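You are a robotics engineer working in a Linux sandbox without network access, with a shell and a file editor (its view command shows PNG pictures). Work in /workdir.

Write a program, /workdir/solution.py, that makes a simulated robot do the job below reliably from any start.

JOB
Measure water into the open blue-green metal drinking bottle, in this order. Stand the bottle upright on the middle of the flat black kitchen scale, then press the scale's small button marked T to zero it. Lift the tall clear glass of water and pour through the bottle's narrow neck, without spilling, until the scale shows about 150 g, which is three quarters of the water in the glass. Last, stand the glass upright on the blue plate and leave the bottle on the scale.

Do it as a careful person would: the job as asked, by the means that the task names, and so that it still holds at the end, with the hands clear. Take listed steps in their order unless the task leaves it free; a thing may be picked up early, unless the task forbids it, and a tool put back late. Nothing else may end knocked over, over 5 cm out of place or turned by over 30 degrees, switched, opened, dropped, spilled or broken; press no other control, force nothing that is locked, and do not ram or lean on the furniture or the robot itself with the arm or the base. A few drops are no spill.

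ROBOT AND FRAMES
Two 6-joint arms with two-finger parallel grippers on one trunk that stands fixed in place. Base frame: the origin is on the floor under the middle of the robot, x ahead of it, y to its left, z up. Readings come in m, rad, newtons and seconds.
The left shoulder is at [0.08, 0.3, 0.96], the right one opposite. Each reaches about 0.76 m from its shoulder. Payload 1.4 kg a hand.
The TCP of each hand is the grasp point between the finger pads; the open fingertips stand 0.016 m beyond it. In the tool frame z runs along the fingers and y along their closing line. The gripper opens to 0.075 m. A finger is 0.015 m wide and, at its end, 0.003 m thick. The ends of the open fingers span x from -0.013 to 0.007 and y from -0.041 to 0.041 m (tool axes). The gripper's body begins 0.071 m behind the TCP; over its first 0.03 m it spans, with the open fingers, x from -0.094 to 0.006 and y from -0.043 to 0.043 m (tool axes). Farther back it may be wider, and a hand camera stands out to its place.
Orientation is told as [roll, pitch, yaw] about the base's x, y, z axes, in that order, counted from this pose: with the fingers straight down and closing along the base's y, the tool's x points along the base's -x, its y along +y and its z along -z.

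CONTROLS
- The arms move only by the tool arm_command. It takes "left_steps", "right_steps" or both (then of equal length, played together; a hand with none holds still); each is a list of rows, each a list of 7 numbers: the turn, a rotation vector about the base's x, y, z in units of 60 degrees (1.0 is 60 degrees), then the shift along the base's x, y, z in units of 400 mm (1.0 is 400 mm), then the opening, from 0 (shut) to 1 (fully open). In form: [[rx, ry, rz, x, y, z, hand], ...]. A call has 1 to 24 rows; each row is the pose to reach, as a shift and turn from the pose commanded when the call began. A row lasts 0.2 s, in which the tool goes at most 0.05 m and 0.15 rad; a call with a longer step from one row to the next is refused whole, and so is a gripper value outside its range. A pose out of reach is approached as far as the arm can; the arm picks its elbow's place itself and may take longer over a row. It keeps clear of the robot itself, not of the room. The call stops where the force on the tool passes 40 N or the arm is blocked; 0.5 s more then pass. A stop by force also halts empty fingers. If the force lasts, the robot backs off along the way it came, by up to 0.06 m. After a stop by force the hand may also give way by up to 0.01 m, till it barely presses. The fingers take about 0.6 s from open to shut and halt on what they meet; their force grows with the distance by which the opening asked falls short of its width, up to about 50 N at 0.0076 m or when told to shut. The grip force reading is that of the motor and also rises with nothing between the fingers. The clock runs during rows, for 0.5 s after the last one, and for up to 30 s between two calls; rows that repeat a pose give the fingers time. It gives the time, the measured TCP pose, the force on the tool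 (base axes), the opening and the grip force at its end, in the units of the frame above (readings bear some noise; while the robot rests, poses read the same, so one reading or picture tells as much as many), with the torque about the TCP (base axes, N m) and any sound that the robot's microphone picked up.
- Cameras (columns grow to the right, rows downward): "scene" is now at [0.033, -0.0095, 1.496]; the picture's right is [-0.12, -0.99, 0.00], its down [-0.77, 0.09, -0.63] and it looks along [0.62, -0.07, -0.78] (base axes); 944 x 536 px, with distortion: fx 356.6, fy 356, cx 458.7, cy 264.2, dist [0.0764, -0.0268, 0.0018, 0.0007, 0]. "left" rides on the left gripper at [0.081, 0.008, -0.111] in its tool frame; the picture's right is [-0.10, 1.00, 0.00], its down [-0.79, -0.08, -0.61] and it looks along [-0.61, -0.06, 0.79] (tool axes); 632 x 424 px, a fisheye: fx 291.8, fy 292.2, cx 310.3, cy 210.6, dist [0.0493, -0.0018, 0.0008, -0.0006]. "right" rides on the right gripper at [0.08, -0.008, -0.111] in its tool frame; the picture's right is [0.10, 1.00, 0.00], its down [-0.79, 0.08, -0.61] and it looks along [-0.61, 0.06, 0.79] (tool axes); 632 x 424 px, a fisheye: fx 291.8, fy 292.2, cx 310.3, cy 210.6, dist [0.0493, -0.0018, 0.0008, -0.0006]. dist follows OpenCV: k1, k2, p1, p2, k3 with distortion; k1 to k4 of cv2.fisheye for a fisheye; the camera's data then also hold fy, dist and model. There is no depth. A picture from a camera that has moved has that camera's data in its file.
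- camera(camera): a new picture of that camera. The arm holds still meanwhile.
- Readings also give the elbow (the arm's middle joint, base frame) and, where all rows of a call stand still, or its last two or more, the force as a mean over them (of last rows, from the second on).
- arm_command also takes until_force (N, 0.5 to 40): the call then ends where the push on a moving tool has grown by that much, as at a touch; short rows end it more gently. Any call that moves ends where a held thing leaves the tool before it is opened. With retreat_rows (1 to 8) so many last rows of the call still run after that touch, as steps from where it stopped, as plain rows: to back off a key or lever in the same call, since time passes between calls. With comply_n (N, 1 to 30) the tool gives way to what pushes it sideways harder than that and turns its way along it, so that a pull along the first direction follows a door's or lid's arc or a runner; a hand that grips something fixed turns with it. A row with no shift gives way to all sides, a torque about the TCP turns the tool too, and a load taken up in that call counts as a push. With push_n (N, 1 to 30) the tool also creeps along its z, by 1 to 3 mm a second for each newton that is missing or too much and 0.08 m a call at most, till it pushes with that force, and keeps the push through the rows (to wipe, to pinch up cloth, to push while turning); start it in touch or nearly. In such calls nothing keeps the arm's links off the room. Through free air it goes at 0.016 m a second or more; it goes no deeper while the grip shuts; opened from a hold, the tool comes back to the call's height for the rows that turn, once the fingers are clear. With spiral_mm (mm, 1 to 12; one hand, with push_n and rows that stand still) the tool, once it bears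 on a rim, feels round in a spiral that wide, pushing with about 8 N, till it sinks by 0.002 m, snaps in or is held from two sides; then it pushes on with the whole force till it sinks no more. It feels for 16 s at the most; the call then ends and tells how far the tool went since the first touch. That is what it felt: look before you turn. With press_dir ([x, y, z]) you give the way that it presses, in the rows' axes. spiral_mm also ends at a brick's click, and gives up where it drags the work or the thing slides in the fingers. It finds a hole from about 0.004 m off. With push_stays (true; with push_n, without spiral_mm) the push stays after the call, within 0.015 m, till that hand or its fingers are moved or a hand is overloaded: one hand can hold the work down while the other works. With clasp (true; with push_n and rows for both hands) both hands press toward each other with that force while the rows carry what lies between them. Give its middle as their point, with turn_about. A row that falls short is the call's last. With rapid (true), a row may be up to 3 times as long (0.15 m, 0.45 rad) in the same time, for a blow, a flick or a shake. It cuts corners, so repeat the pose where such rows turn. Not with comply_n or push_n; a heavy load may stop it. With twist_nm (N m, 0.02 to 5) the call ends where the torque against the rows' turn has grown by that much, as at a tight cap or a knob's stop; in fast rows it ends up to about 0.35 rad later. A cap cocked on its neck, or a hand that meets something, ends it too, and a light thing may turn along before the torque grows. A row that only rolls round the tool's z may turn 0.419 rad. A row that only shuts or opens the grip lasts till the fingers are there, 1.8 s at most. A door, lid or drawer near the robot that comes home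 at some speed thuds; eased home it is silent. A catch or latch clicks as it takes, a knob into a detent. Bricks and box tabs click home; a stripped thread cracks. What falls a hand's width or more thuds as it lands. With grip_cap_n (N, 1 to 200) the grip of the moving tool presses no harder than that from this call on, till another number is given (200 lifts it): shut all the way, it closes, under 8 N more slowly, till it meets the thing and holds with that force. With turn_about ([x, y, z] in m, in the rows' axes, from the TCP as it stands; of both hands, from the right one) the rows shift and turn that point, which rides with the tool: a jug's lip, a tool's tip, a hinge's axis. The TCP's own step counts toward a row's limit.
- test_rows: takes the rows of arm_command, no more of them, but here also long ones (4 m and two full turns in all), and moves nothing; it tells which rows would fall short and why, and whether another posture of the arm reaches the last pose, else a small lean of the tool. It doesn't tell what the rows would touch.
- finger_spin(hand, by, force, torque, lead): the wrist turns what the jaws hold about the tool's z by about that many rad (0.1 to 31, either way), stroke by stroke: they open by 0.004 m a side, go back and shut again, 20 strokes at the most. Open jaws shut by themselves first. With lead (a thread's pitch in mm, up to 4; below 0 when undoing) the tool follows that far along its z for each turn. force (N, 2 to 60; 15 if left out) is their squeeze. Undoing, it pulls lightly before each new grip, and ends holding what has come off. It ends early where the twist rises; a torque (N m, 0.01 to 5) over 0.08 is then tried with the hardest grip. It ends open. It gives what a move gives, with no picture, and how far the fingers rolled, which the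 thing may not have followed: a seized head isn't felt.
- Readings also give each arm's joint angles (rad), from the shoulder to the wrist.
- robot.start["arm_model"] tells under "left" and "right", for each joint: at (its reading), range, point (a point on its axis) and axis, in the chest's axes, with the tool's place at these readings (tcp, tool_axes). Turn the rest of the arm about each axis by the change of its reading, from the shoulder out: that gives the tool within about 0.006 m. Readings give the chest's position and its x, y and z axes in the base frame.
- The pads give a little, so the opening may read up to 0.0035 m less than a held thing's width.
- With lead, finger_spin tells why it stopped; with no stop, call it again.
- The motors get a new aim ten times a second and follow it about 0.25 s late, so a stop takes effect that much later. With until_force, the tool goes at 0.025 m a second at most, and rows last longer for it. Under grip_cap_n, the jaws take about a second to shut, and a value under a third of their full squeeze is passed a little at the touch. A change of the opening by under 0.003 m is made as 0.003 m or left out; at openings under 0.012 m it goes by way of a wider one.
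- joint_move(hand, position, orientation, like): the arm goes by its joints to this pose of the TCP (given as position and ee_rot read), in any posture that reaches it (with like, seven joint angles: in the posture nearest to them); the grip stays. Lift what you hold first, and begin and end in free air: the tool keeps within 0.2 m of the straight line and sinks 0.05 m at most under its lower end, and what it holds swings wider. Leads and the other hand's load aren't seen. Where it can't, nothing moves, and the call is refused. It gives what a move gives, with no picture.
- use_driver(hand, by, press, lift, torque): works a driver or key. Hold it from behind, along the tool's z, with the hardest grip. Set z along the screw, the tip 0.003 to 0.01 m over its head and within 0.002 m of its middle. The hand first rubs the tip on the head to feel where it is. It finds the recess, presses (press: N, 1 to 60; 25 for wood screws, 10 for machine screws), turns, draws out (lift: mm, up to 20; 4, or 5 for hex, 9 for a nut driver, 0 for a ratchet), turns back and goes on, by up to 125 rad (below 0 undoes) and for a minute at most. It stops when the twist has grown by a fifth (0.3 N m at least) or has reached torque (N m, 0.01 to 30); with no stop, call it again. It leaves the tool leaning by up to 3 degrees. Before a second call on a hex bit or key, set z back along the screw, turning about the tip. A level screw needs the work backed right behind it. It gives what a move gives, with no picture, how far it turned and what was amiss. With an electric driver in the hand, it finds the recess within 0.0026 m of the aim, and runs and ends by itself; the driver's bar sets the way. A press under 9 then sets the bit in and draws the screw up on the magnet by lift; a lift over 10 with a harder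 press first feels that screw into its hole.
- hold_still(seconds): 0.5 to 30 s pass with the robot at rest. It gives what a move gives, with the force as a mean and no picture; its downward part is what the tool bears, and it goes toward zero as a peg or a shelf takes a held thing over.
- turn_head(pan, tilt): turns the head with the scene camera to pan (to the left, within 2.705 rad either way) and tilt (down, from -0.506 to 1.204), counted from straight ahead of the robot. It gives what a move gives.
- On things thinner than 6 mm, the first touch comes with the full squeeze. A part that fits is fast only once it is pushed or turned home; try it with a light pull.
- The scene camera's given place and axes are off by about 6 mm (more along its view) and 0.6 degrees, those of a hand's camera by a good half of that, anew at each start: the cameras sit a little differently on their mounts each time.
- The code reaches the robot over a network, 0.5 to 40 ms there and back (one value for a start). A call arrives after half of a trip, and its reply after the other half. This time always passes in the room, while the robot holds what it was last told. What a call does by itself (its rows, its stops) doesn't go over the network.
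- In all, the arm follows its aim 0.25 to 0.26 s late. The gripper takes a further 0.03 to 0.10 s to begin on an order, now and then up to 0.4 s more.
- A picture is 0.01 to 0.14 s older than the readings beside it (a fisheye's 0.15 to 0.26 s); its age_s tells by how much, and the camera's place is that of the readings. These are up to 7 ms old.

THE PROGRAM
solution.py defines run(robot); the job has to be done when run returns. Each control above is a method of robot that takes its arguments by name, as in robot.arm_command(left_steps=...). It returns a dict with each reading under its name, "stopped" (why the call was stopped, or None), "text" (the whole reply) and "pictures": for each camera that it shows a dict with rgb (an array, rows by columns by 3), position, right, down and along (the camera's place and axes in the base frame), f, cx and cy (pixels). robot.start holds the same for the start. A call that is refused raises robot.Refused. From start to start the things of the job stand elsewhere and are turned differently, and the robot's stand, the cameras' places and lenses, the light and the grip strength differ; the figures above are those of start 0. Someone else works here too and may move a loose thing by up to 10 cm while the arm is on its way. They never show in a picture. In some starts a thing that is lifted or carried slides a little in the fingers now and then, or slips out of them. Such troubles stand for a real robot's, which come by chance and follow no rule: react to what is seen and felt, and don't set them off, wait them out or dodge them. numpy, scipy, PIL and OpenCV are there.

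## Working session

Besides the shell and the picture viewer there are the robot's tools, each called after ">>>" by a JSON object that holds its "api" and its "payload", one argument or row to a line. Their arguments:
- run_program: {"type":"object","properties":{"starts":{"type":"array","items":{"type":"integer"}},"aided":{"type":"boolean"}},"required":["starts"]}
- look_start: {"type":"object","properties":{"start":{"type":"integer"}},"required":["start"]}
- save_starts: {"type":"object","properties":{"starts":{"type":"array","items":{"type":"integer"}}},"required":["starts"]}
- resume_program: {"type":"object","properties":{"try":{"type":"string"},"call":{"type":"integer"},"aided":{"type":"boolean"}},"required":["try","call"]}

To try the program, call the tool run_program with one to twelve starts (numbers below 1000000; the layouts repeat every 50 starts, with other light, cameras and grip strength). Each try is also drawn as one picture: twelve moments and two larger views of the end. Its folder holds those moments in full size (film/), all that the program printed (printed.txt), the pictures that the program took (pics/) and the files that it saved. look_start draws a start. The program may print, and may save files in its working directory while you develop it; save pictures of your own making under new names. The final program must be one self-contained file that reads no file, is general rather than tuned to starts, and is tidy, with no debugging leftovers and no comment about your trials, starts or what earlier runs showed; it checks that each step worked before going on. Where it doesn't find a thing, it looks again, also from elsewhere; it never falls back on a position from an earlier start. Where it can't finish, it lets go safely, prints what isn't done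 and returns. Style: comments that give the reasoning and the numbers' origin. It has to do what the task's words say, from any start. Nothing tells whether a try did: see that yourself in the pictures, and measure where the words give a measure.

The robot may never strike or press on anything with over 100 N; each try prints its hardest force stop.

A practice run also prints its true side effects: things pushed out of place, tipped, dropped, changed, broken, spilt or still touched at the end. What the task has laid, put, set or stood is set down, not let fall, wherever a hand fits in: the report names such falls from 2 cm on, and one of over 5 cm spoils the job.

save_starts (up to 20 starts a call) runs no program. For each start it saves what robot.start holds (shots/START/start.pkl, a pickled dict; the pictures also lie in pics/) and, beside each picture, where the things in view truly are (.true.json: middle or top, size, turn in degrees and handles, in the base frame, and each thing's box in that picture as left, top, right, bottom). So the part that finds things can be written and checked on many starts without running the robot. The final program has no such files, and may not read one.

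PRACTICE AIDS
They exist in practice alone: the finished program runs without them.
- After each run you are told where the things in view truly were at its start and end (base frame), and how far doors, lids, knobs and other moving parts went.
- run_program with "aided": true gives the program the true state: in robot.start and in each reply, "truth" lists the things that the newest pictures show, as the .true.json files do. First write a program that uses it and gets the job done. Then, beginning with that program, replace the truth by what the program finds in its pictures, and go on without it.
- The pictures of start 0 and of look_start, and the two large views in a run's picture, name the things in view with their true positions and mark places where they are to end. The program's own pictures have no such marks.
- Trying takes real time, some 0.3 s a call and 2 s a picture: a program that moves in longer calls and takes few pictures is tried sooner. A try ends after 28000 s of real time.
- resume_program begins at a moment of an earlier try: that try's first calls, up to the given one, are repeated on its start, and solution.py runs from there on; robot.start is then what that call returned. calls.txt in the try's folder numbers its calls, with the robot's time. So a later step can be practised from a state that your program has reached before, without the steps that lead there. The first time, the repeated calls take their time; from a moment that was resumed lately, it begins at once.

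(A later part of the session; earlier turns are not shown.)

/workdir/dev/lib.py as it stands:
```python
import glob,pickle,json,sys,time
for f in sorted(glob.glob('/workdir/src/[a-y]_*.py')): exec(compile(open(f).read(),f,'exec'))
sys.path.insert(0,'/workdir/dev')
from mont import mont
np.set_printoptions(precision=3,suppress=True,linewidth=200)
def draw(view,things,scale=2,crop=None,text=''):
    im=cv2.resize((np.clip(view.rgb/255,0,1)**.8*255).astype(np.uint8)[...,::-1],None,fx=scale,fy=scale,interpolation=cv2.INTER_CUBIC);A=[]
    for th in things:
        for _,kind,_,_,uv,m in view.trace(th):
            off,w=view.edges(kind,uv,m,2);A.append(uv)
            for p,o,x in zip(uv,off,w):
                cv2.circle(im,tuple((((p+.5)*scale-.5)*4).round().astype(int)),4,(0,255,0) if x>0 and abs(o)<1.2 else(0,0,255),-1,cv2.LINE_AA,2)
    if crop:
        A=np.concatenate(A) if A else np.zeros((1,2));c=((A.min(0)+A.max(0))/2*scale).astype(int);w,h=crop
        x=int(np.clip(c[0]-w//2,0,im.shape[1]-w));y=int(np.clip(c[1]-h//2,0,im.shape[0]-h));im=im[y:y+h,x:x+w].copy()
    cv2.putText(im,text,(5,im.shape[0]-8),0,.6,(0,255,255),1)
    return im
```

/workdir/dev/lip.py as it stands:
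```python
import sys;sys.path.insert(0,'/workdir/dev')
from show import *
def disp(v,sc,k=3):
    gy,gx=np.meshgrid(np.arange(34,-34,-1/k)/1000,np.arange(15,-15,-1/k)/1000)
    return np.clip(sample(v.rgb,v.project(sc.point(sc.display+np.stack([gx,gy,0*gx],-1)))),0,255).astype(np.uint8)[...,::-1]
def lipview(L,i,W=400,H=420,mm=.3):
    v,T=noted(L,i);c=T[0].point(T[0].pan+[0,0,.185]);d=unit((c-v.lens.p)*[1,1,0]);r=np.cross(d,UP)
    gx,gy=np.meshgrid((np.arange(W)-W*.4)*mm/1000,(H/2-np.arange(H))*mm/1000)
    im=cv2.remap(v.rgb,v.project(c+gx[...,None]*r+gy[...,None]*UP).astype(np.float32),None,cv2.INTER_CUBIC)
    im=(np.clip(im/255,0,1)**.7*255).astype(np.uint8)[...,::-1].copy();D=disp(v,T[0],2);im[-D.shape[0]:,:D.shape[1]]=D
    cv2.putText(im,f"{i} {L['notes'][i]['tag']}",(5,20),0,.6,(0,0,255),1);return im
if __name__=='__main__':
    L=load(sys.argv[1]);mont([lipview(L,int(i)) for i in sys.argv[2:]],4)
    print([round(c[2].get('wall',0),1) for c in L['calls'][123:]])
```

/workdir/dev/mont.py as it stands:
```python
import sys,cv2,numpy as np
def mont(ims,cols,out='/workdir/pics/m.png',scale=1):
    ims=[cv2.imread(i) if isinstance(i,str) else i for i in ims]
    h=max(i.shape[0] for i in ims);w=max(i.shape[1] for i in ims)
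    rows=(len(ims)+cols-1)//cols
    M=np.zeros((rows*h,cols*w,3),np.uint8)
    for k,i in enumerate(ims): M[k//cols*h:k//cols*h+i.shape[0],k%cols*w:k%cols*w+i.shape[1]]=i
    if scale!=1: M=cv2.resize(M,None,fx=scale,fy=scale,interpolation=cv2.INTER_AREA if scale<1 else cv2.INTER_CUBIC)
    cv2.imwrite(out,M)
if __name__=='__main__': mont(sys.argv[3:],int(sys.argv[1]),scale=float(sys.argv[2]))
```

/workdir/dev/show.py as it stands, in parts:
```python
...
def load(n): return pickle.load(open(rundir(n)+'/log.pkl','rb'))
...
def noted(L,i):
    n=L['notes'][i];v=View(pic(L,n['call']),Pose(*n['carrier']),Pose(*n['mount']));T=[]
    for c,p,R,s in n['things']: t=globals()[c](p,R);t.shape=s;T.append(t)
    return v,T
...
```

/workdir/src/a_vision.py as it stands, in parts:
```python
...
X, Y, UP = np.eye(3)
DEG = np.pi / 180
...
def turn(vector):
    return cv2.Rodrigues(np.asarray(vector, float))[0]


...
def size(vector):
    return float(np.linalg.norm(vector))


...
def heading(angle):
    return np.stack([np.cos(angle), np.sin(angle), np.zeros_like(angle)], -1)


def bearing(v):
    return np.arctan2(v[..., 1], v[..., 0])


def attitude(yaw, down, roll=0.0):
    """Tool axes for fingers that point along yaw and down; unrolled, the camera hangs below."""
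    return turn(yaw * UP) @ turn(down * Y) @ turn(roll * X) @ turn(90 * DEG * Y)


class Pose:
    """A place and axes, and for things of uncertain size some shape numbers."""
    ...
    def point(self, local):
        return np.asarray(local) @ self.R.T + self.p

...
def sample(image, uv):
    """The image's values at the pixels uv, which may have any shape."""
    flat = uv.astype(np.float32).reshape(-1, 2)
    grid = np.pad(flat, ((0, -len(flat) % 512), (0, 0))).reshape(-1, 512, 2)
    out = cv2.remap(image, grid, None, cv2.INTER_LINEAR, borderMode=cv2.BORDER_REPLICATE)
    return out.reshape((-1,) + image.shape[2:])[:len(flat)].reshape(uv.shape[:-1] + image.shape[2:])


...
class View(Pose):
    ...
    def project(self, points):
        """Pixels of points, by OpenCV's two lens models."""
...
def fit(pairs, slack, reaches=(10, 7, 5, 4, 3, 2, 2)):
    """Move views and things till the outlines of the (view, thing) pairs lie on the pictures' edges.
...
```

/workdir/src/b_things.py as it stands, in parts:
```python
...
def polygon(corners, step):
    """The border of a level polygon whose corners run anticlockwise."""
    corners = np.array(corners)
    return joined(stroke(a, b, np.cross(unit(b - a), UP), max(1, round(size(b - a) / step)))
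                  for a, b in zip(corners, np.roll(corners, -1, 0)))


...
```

View /workdir/pics/m.png

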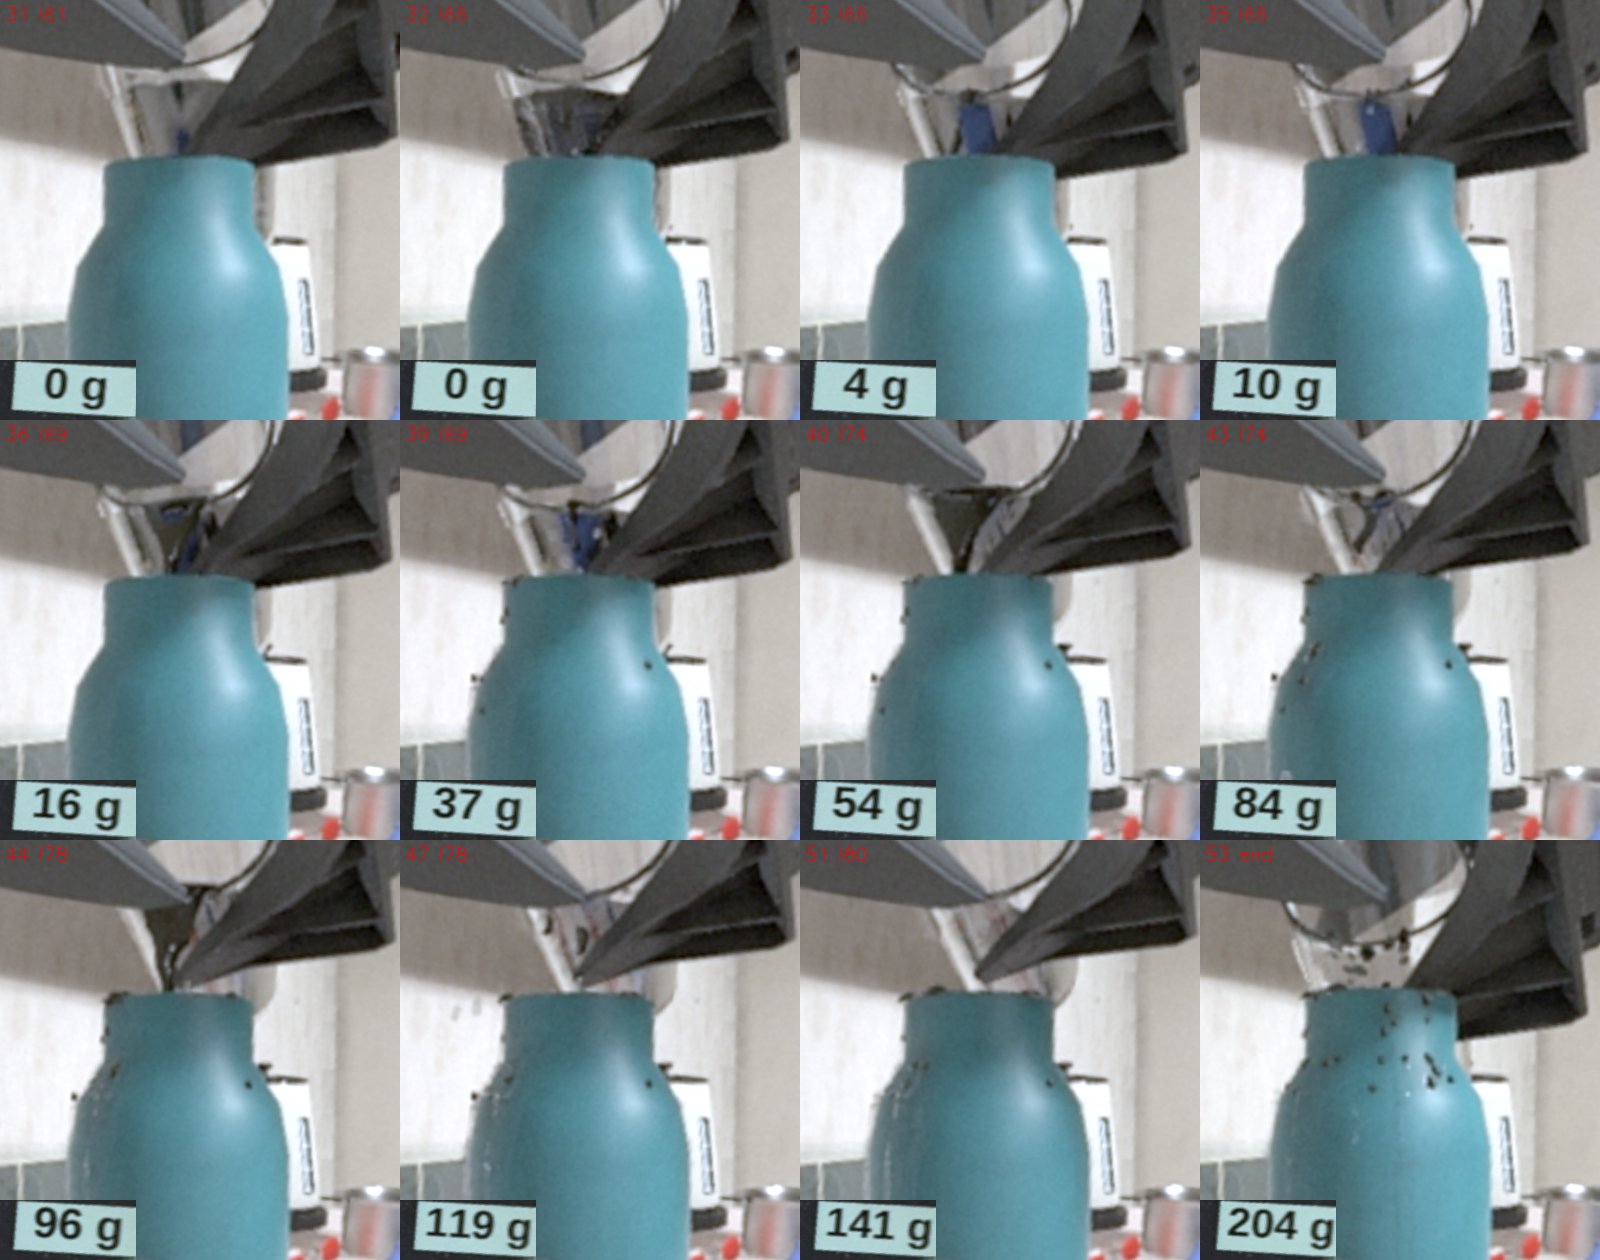

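```bash
cd /workdir; cat > /tmp/a.py <<'EOF'
import sys;sys.path.insert(0,'dev')
from lip import *
L=load(10);o=[]
for i in (30,34,38,42,46,50):
    v,T=noted(L,i);im=draw(v,[],1)[110:370,300:632];im=cv2.resize(im,None,fx=1.6,fy=1.6,interpolation=cv2.INTER_CUBIC);cv2.putText(im,L['notes'][i]['tag'],(5,20),0,.6,(0,0,255),1);o.append(im)
for i in (43,51,53):
    v,T=noted(L,i);im=draw(v,[],1)[0:260,300:632];im=cv2.resize(im,None,fx=1.6,fy=1.6,interpolation=cv2.INTER_CUBIC);cv2.putText(im,L['notes'][i]['tag'],(5,20),0,.6,(0,0,255),1);o.append(im)
mont(o,3)
EOF
python3 /tmp/a.py
```

```text
(no output)
```

View /workdir/pics/m.png

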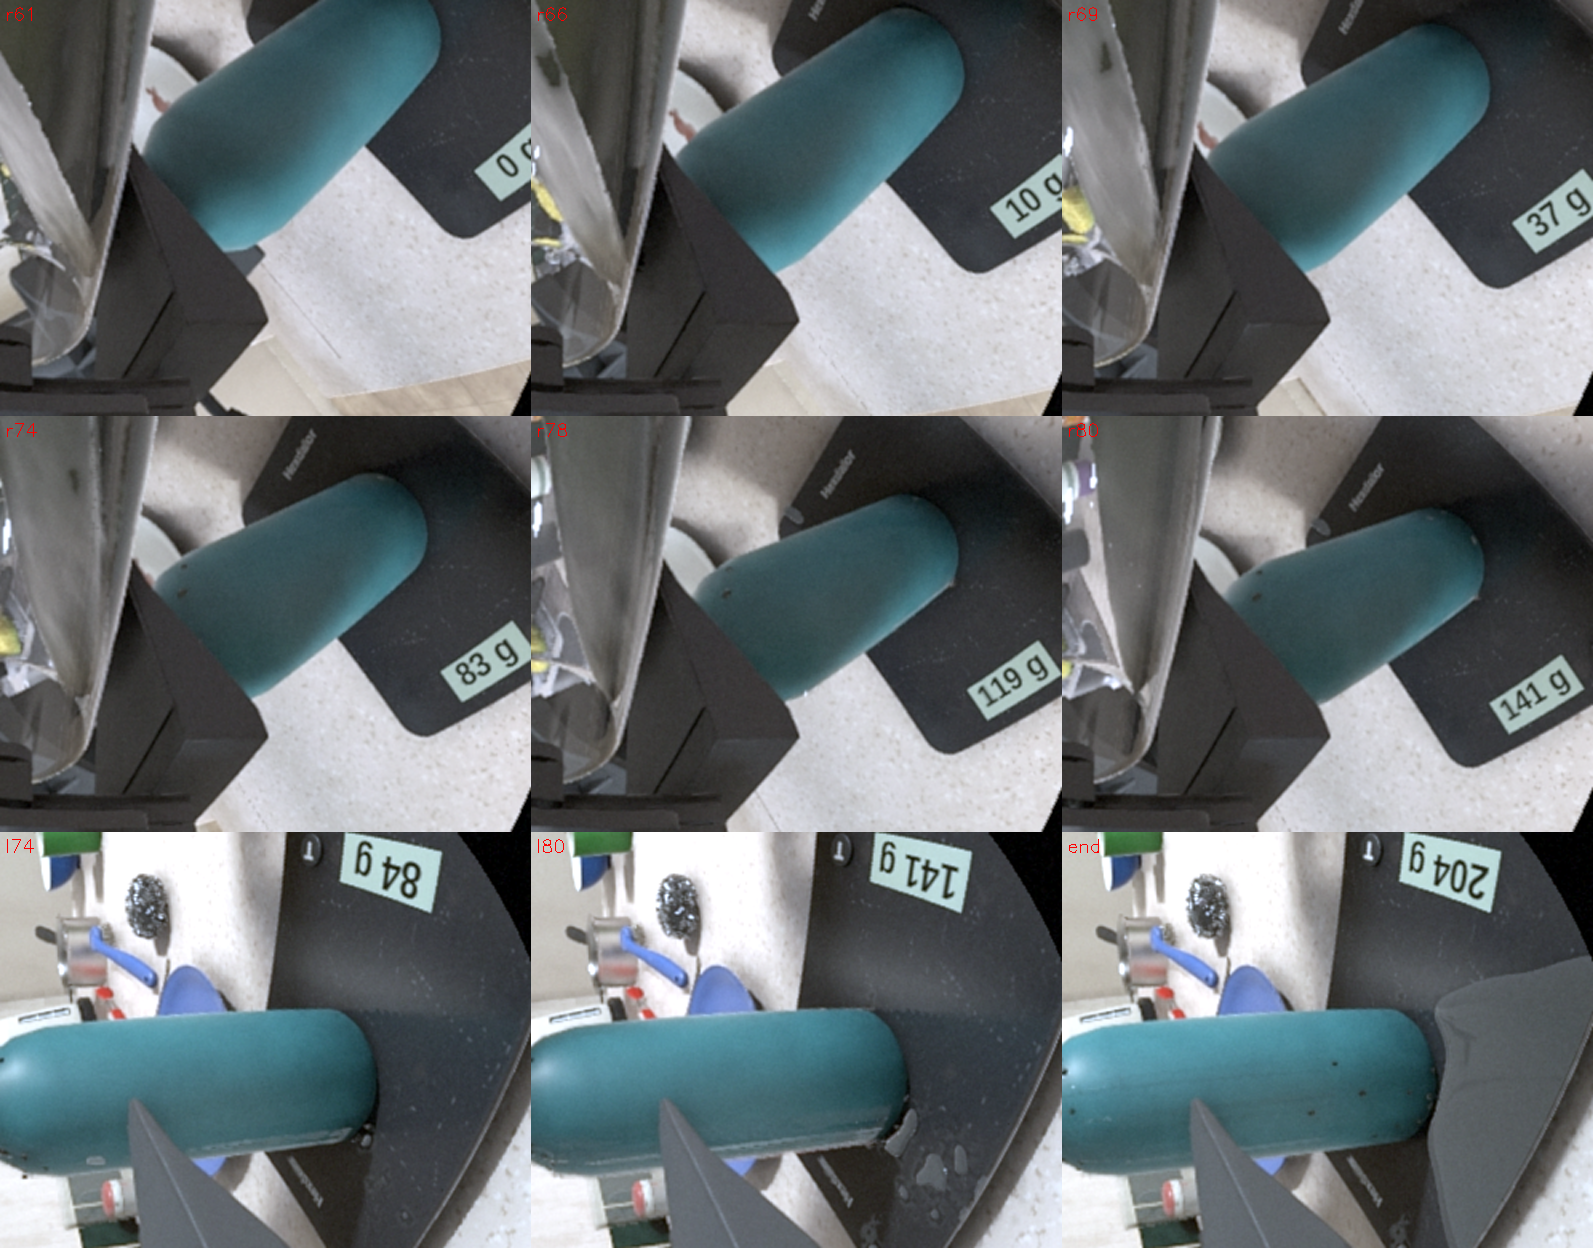

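```bash
cd /workdir; cat > /tmp/a.py <<'EOF'
import sys;sys.path.insert(0,'dev')
from show import *
def rpose(L,i):
    # right hand pose from the nearest right-camera note
    k=L['notes'][i]['call'];n=min([n for n in L['notes'] if n['cam']=='right'],key=lambda n:abs(n['call']-k));return Pose(*n['carrier']),Pose(*n['mount'])
o=[]
w=.031
FI=np.array([(-.064,0,-.07),(-.0405,0,-.035),(-.0109,0,.0094),(0,0,.017),(.0066,.0021,.0111),(.0073,.0059,-.014),(.0079,.016,-.0393),(.0079,.016,-.07)])
FO=np.array([(-.064,.016,-.07),(-.0405,.016,-.039),(-.024,.006,-.012),(-.0109,.002,.0094)])
for run,i in((9,30),(10,31),(10,47),(8,36),(8,48),(9,28)):
    L=load(run);v,T=noted(L,i);P,M=rpose(L,i)
    c=v.project(P.point([0.02,0,-.07]));S=3;im=draw(v,[],S);im=(255*(im/255.)**.75).astype(np.uint8)
    def line(pts,col): cv2.polylines(im,[((v.project(P.point(pts))+.5)*S).astype(np.int32)],False,col,1,cv2.LINE_AA)
    for s in(1,):
        line((FI+[0,w,0])*[1,s,1],(0,255,0));line((FO+[0,w,0])*[1,s,1],(0,255,255))
    for y in(-.043,.043): line(np.array([(.006,y,-.071),(-.094,y,-.071),(-.094,y,-.101),(.006,y,-.101),(.006,y,-.071)]),(255,255,0))
    for z in(0,-.023): line(M.point(np.array([(a*.013,b*.013,z) for a,b in((1,1),(1,-1),(-1,-1),(-1,1),(1,1))])),(0,0,255))
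    x=int(np.clip(c[0]*S-260,0,632*S-520));y=int(np.clip(c[1]*S-260,0,424*S-520));o.append(im[y:y+520,x:x+520])
mont(o,3)
EOF
python3 /tmp/a.py
```

```text
(no output)
```

View /workdir/pics/m.png

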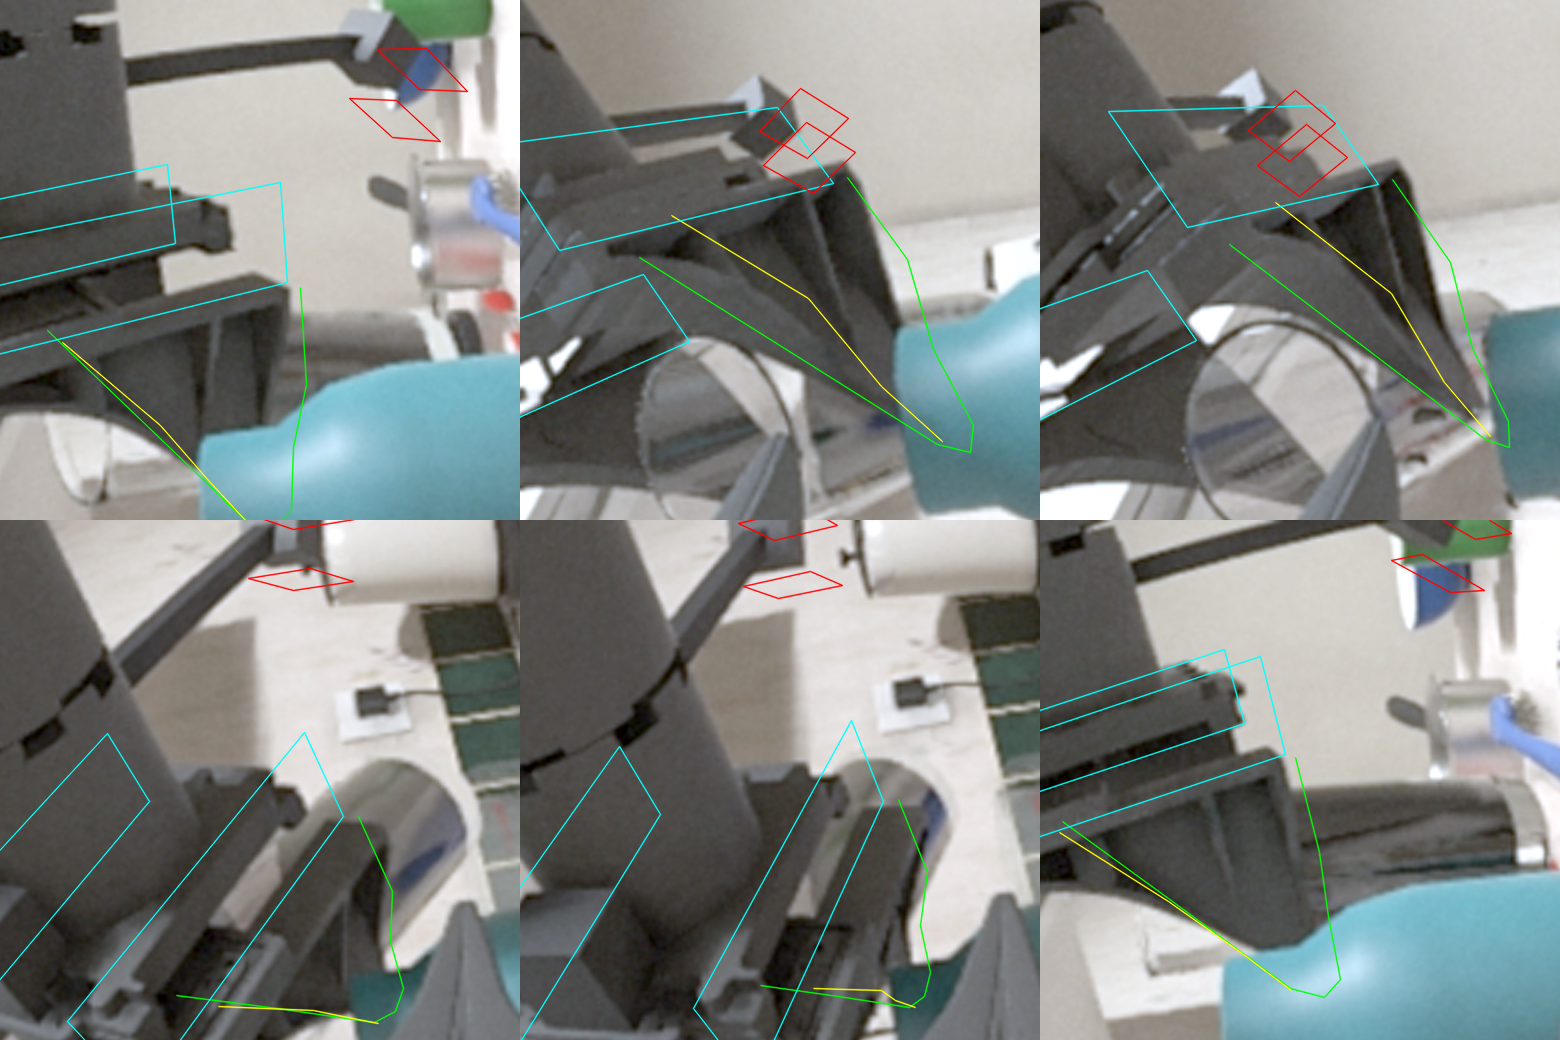

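```bash
cd /workdir; cat > /tmp/a.py <<'EOF'
import sys;sys.path.insert(0,'dev')
from lib import *
sh=np.array([.06,-.3,.96])
def span(tool):
    w=tool.point([-0.044,0,-0.167])-sh;a=heading(bearing(w));s=np.arctan2(tool.R[2,2],tool.R[:,2]@a)
    return np.hypot(w@a-.02-.074*np.cos(s),w[2]-.074*np.sin(s))
def pose(B,yaw,spin,tilt,phi,h,D,back=.003,ht=.022):
    R=turn(yaw*UP)@turn(-tilt*X)@turn(-spin*UP);lip=B+(.195+ht)*UP-back*heading(yaw+90*DEG)
    return Pose(lip-R@(.031*heading(90*DEG+spin)+.15*UP),R)*Pose([D,0,h],attitude(0,phi))
for B in((.698,.05),(.698,-.05)):
 B=np.r_[B,.928];az=bearing(B-sh);print(B,size((B-sh)[:2]))
 for phi,h,D in((12,.097,.008),(12,.095,0),(8,.106,0),(8,.106,-.004),(16,.084,0)):
  o=f'phi{phi} h{h} D{D}: '
  for spin in(10,0,-10,-20):
    best=min((max(span(pose(B,az+y*DEG,spin*DEG,t*DEG,phi*DEG,h,D)) for t in(62,72,82)),y) for y in range(-30,30,5))
    o+=f' s{spin}: {best[0]*1000:.0f} y{best[1]}'
  print(o)
P=np.array([.805,-.14,.916])
for phi,h in((12,.095),(8,.106)): print('plate',phi,span(Pose(P+h*UP,attitude(bearing(P-sh),phi*DEG))))
EOF
python3 /tmp/a.py
```

```text
[0.698 0.05  0.928] 0.7276977394495601
phi12 h0.097 D0.008:  s10: 527 y5 s0: 540 y0 s-10: 559 y0 s-20: 584 y0
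phi12 h0.095 D0:  s10: 519 y5 s0: 532 y0 s-10: 552 y-5 s-20: 578 y0
phi8 h0.106 D0:  s10: 514 y5 s0: 527 y0 s-10: 546 y0 s-20: 574 y0
phi8 h0.106 D-0.004:  s10: 510 y5 s0: 523 y0 s-10: 543 y0 s-20: 572 y0
phi16 h0.084 D0:  s10: 526 y5 s0: 539 y0 s-10: 558 y-5 s-20: 584 y-5
[ 0.698 -0.05   0.928] 0.6852328071538898
phi12 h0.097 D0.008:  s10: 488 y5 s0: 502 y0 s-10: 522 y0 s-20: 548 y0
phi12 h0.095 D0:  s10: 480 y5 s0: 494 y0 s-10: 515 y-5 s-20: 543 y0
phi8 h0.106 D0:  s10: 475 y5 s0: 489 y0 s-10: 510 y0 s-20: 538 y0
phi8 h0.106 D-0.004:  s10: 471 y5 s0: 485 y0 s-10: 507 y0 s-20: 536 y0
phi16 h0.084 D0:  s10: 487 y5 s0: 501 y0 s-10: 521 y0 s-20: 548 y0
plate 12 0.5351795412468193
plate 8 0.528108191482922
```

```bash
cd /workdir; cat > dev/glyph.py <<'EOF'
import sys;sys.path.insert(0,'dev')
from show import *
LAB={8:{36:0,39:0,45:101,48:35,51:62,54:102,57:111,60:126,63:176,66:175,68:142,13:124,14:124},9:{30:0,32:3,34:249,35:152,37:239,40:140,45:164},
10:{31:0,33:4,35:10,36:16,39:37,40:54,43:84,44:96,47:119,51:141,53:204,42:83,46:119,50:141}}
class Disp(Pose):
    def outline(s,eye): return [('light',polygon(np.array([(1,1,0),(-1,1,0),(-1,-1,0),(1,-1,0)])*[0.0125,0.0304,0],0.002))]
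S=[]
for r,d in LAB.items():
    L=load(r)
    for i,val in d.items():
        v,T=noted(L,i);sc=[t for t in T if isinstance(t,Scale)][0];D=Disp(sc.point(sc.display),sc.R)
        sh=fit([(v,D)],{D:[.005]*3+[.05]*3},(8,5,3,2,2))[0]
        gy,gx=np.meshgrid(np.arange(30,-30.01,-.25)/1000,np.arange(12,-12.01,-.25)/1000)
        g=sample(v.rgb.mean(2),v.project(D.point(np.stack([gx,gy,0*gx],-1))));lo,hi=np.percentile(g,[2,70]);ink=np.clip((hi-g)/(hi-lo),0,1)
        S.append((val,ink));c=np.flatnonzero(ink[8:-8,8:-8].max(0)>.5)+8;rr=np.flatnonzero(ink[5:-5,c[0]:c[0]+40].max(1)>.5)+5
        print(val,round(sh,2),c[0]/4-30,c[-1]/4-30,rr[0]/4-12,rr[-1]/4-12,end=' | ')
pickle.dump(S,open('dev/glyphs.pkl','wb'));mont([np.dstack([((1-s[1])*255).astype(np.uint8)]*3) for s in S],6)
import pickle
L=pickle.load(open('runs/006_start0/log.pkl','rb'));print('\nmax elbow',max(l['read']['right_joint angles'][3] for l in L if l['read']))
EOF
python3 dev/glyph.py; grep -i -m3 "short\|reach" runs/006_start0/printed.txt | cut -c1-400
```

```text
0 1.0 -14.75 14.0 -9.75 5.25 | 0 0.99 -14.75 14.0 -9.75 5.25 | 101 0.99 -24.5 24.0 -8.75 4.75 | 35 0.99 -21.0 20.0 -9.5 5.25 | 62 0.96 -20.75 20.0 -9.5 5.25 | 102 0.96 -24.5 24.0 -8.75 4.75 | 111 0.99 -24.5 24.0 -8.75 4.75 | 126 0.99 -24.5 24.0 -8.75 4.75 | 176 0.98 -24.5 24.0 -8.75 4.75 | 175 0.98 -24.5 24.0 -8.75 4.75 | 142 1.0 -24.75 24.25 -9.0 4.75 | 124 1.0 -26.0 24.25 -9.0 10.75 | 124 1.0 -24.75 24.0 -9.0 4.75 | 0 1.0 -15.0 13.75 -10.0 4.5 | 3 1.0 -15.25 14.0 -10.0 4.5 | 249 1.0 -25.5 25.0 -9.5 4.0 | 152 0.98 -24.75 28.0 -9.25 4.0 | 239 1.0 -25.25 28.0 -9.5 4.0 | 140 0.84 -24.75 28.0 -9.25 4.0 | 164 0.91 -24.75 28.0 -9.25 4.0 | 0 1.0 -15.0 13.75 -10.0 4.75 | 4 0.98 -15.75 13.75 -10.25 4.25 | 10 1.0 -20.75 20.0 -9.75 4.5 | 16 1.0 -20.75 20.0 -9.75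 4.5 | 37 0.98 -21.25 20.0 -10.0 4.75 | 54 0.98 -21.25 20.25 -10.25 4.5 | 84 0.98 -21.25 20.0 -10.0 4.75 | 96 0.98 -21.0 20.0 -10.0 4.75 | 119 0.98 -24.75 24.25 -9.25 4.0 | 141 1.0 -24.75 24.25 -9.25 4.0 | 204 1.0 -25.5 24.0 -9.5 4.0 | 83 1.0 -21.0 20.25 -9.75 5.25 | 119 1.0 -24.25 24.25 -9.0 4.75 | 141 1.0 -24.25 24.25 -8.75 4.75 | 
max elbow 1.974
```

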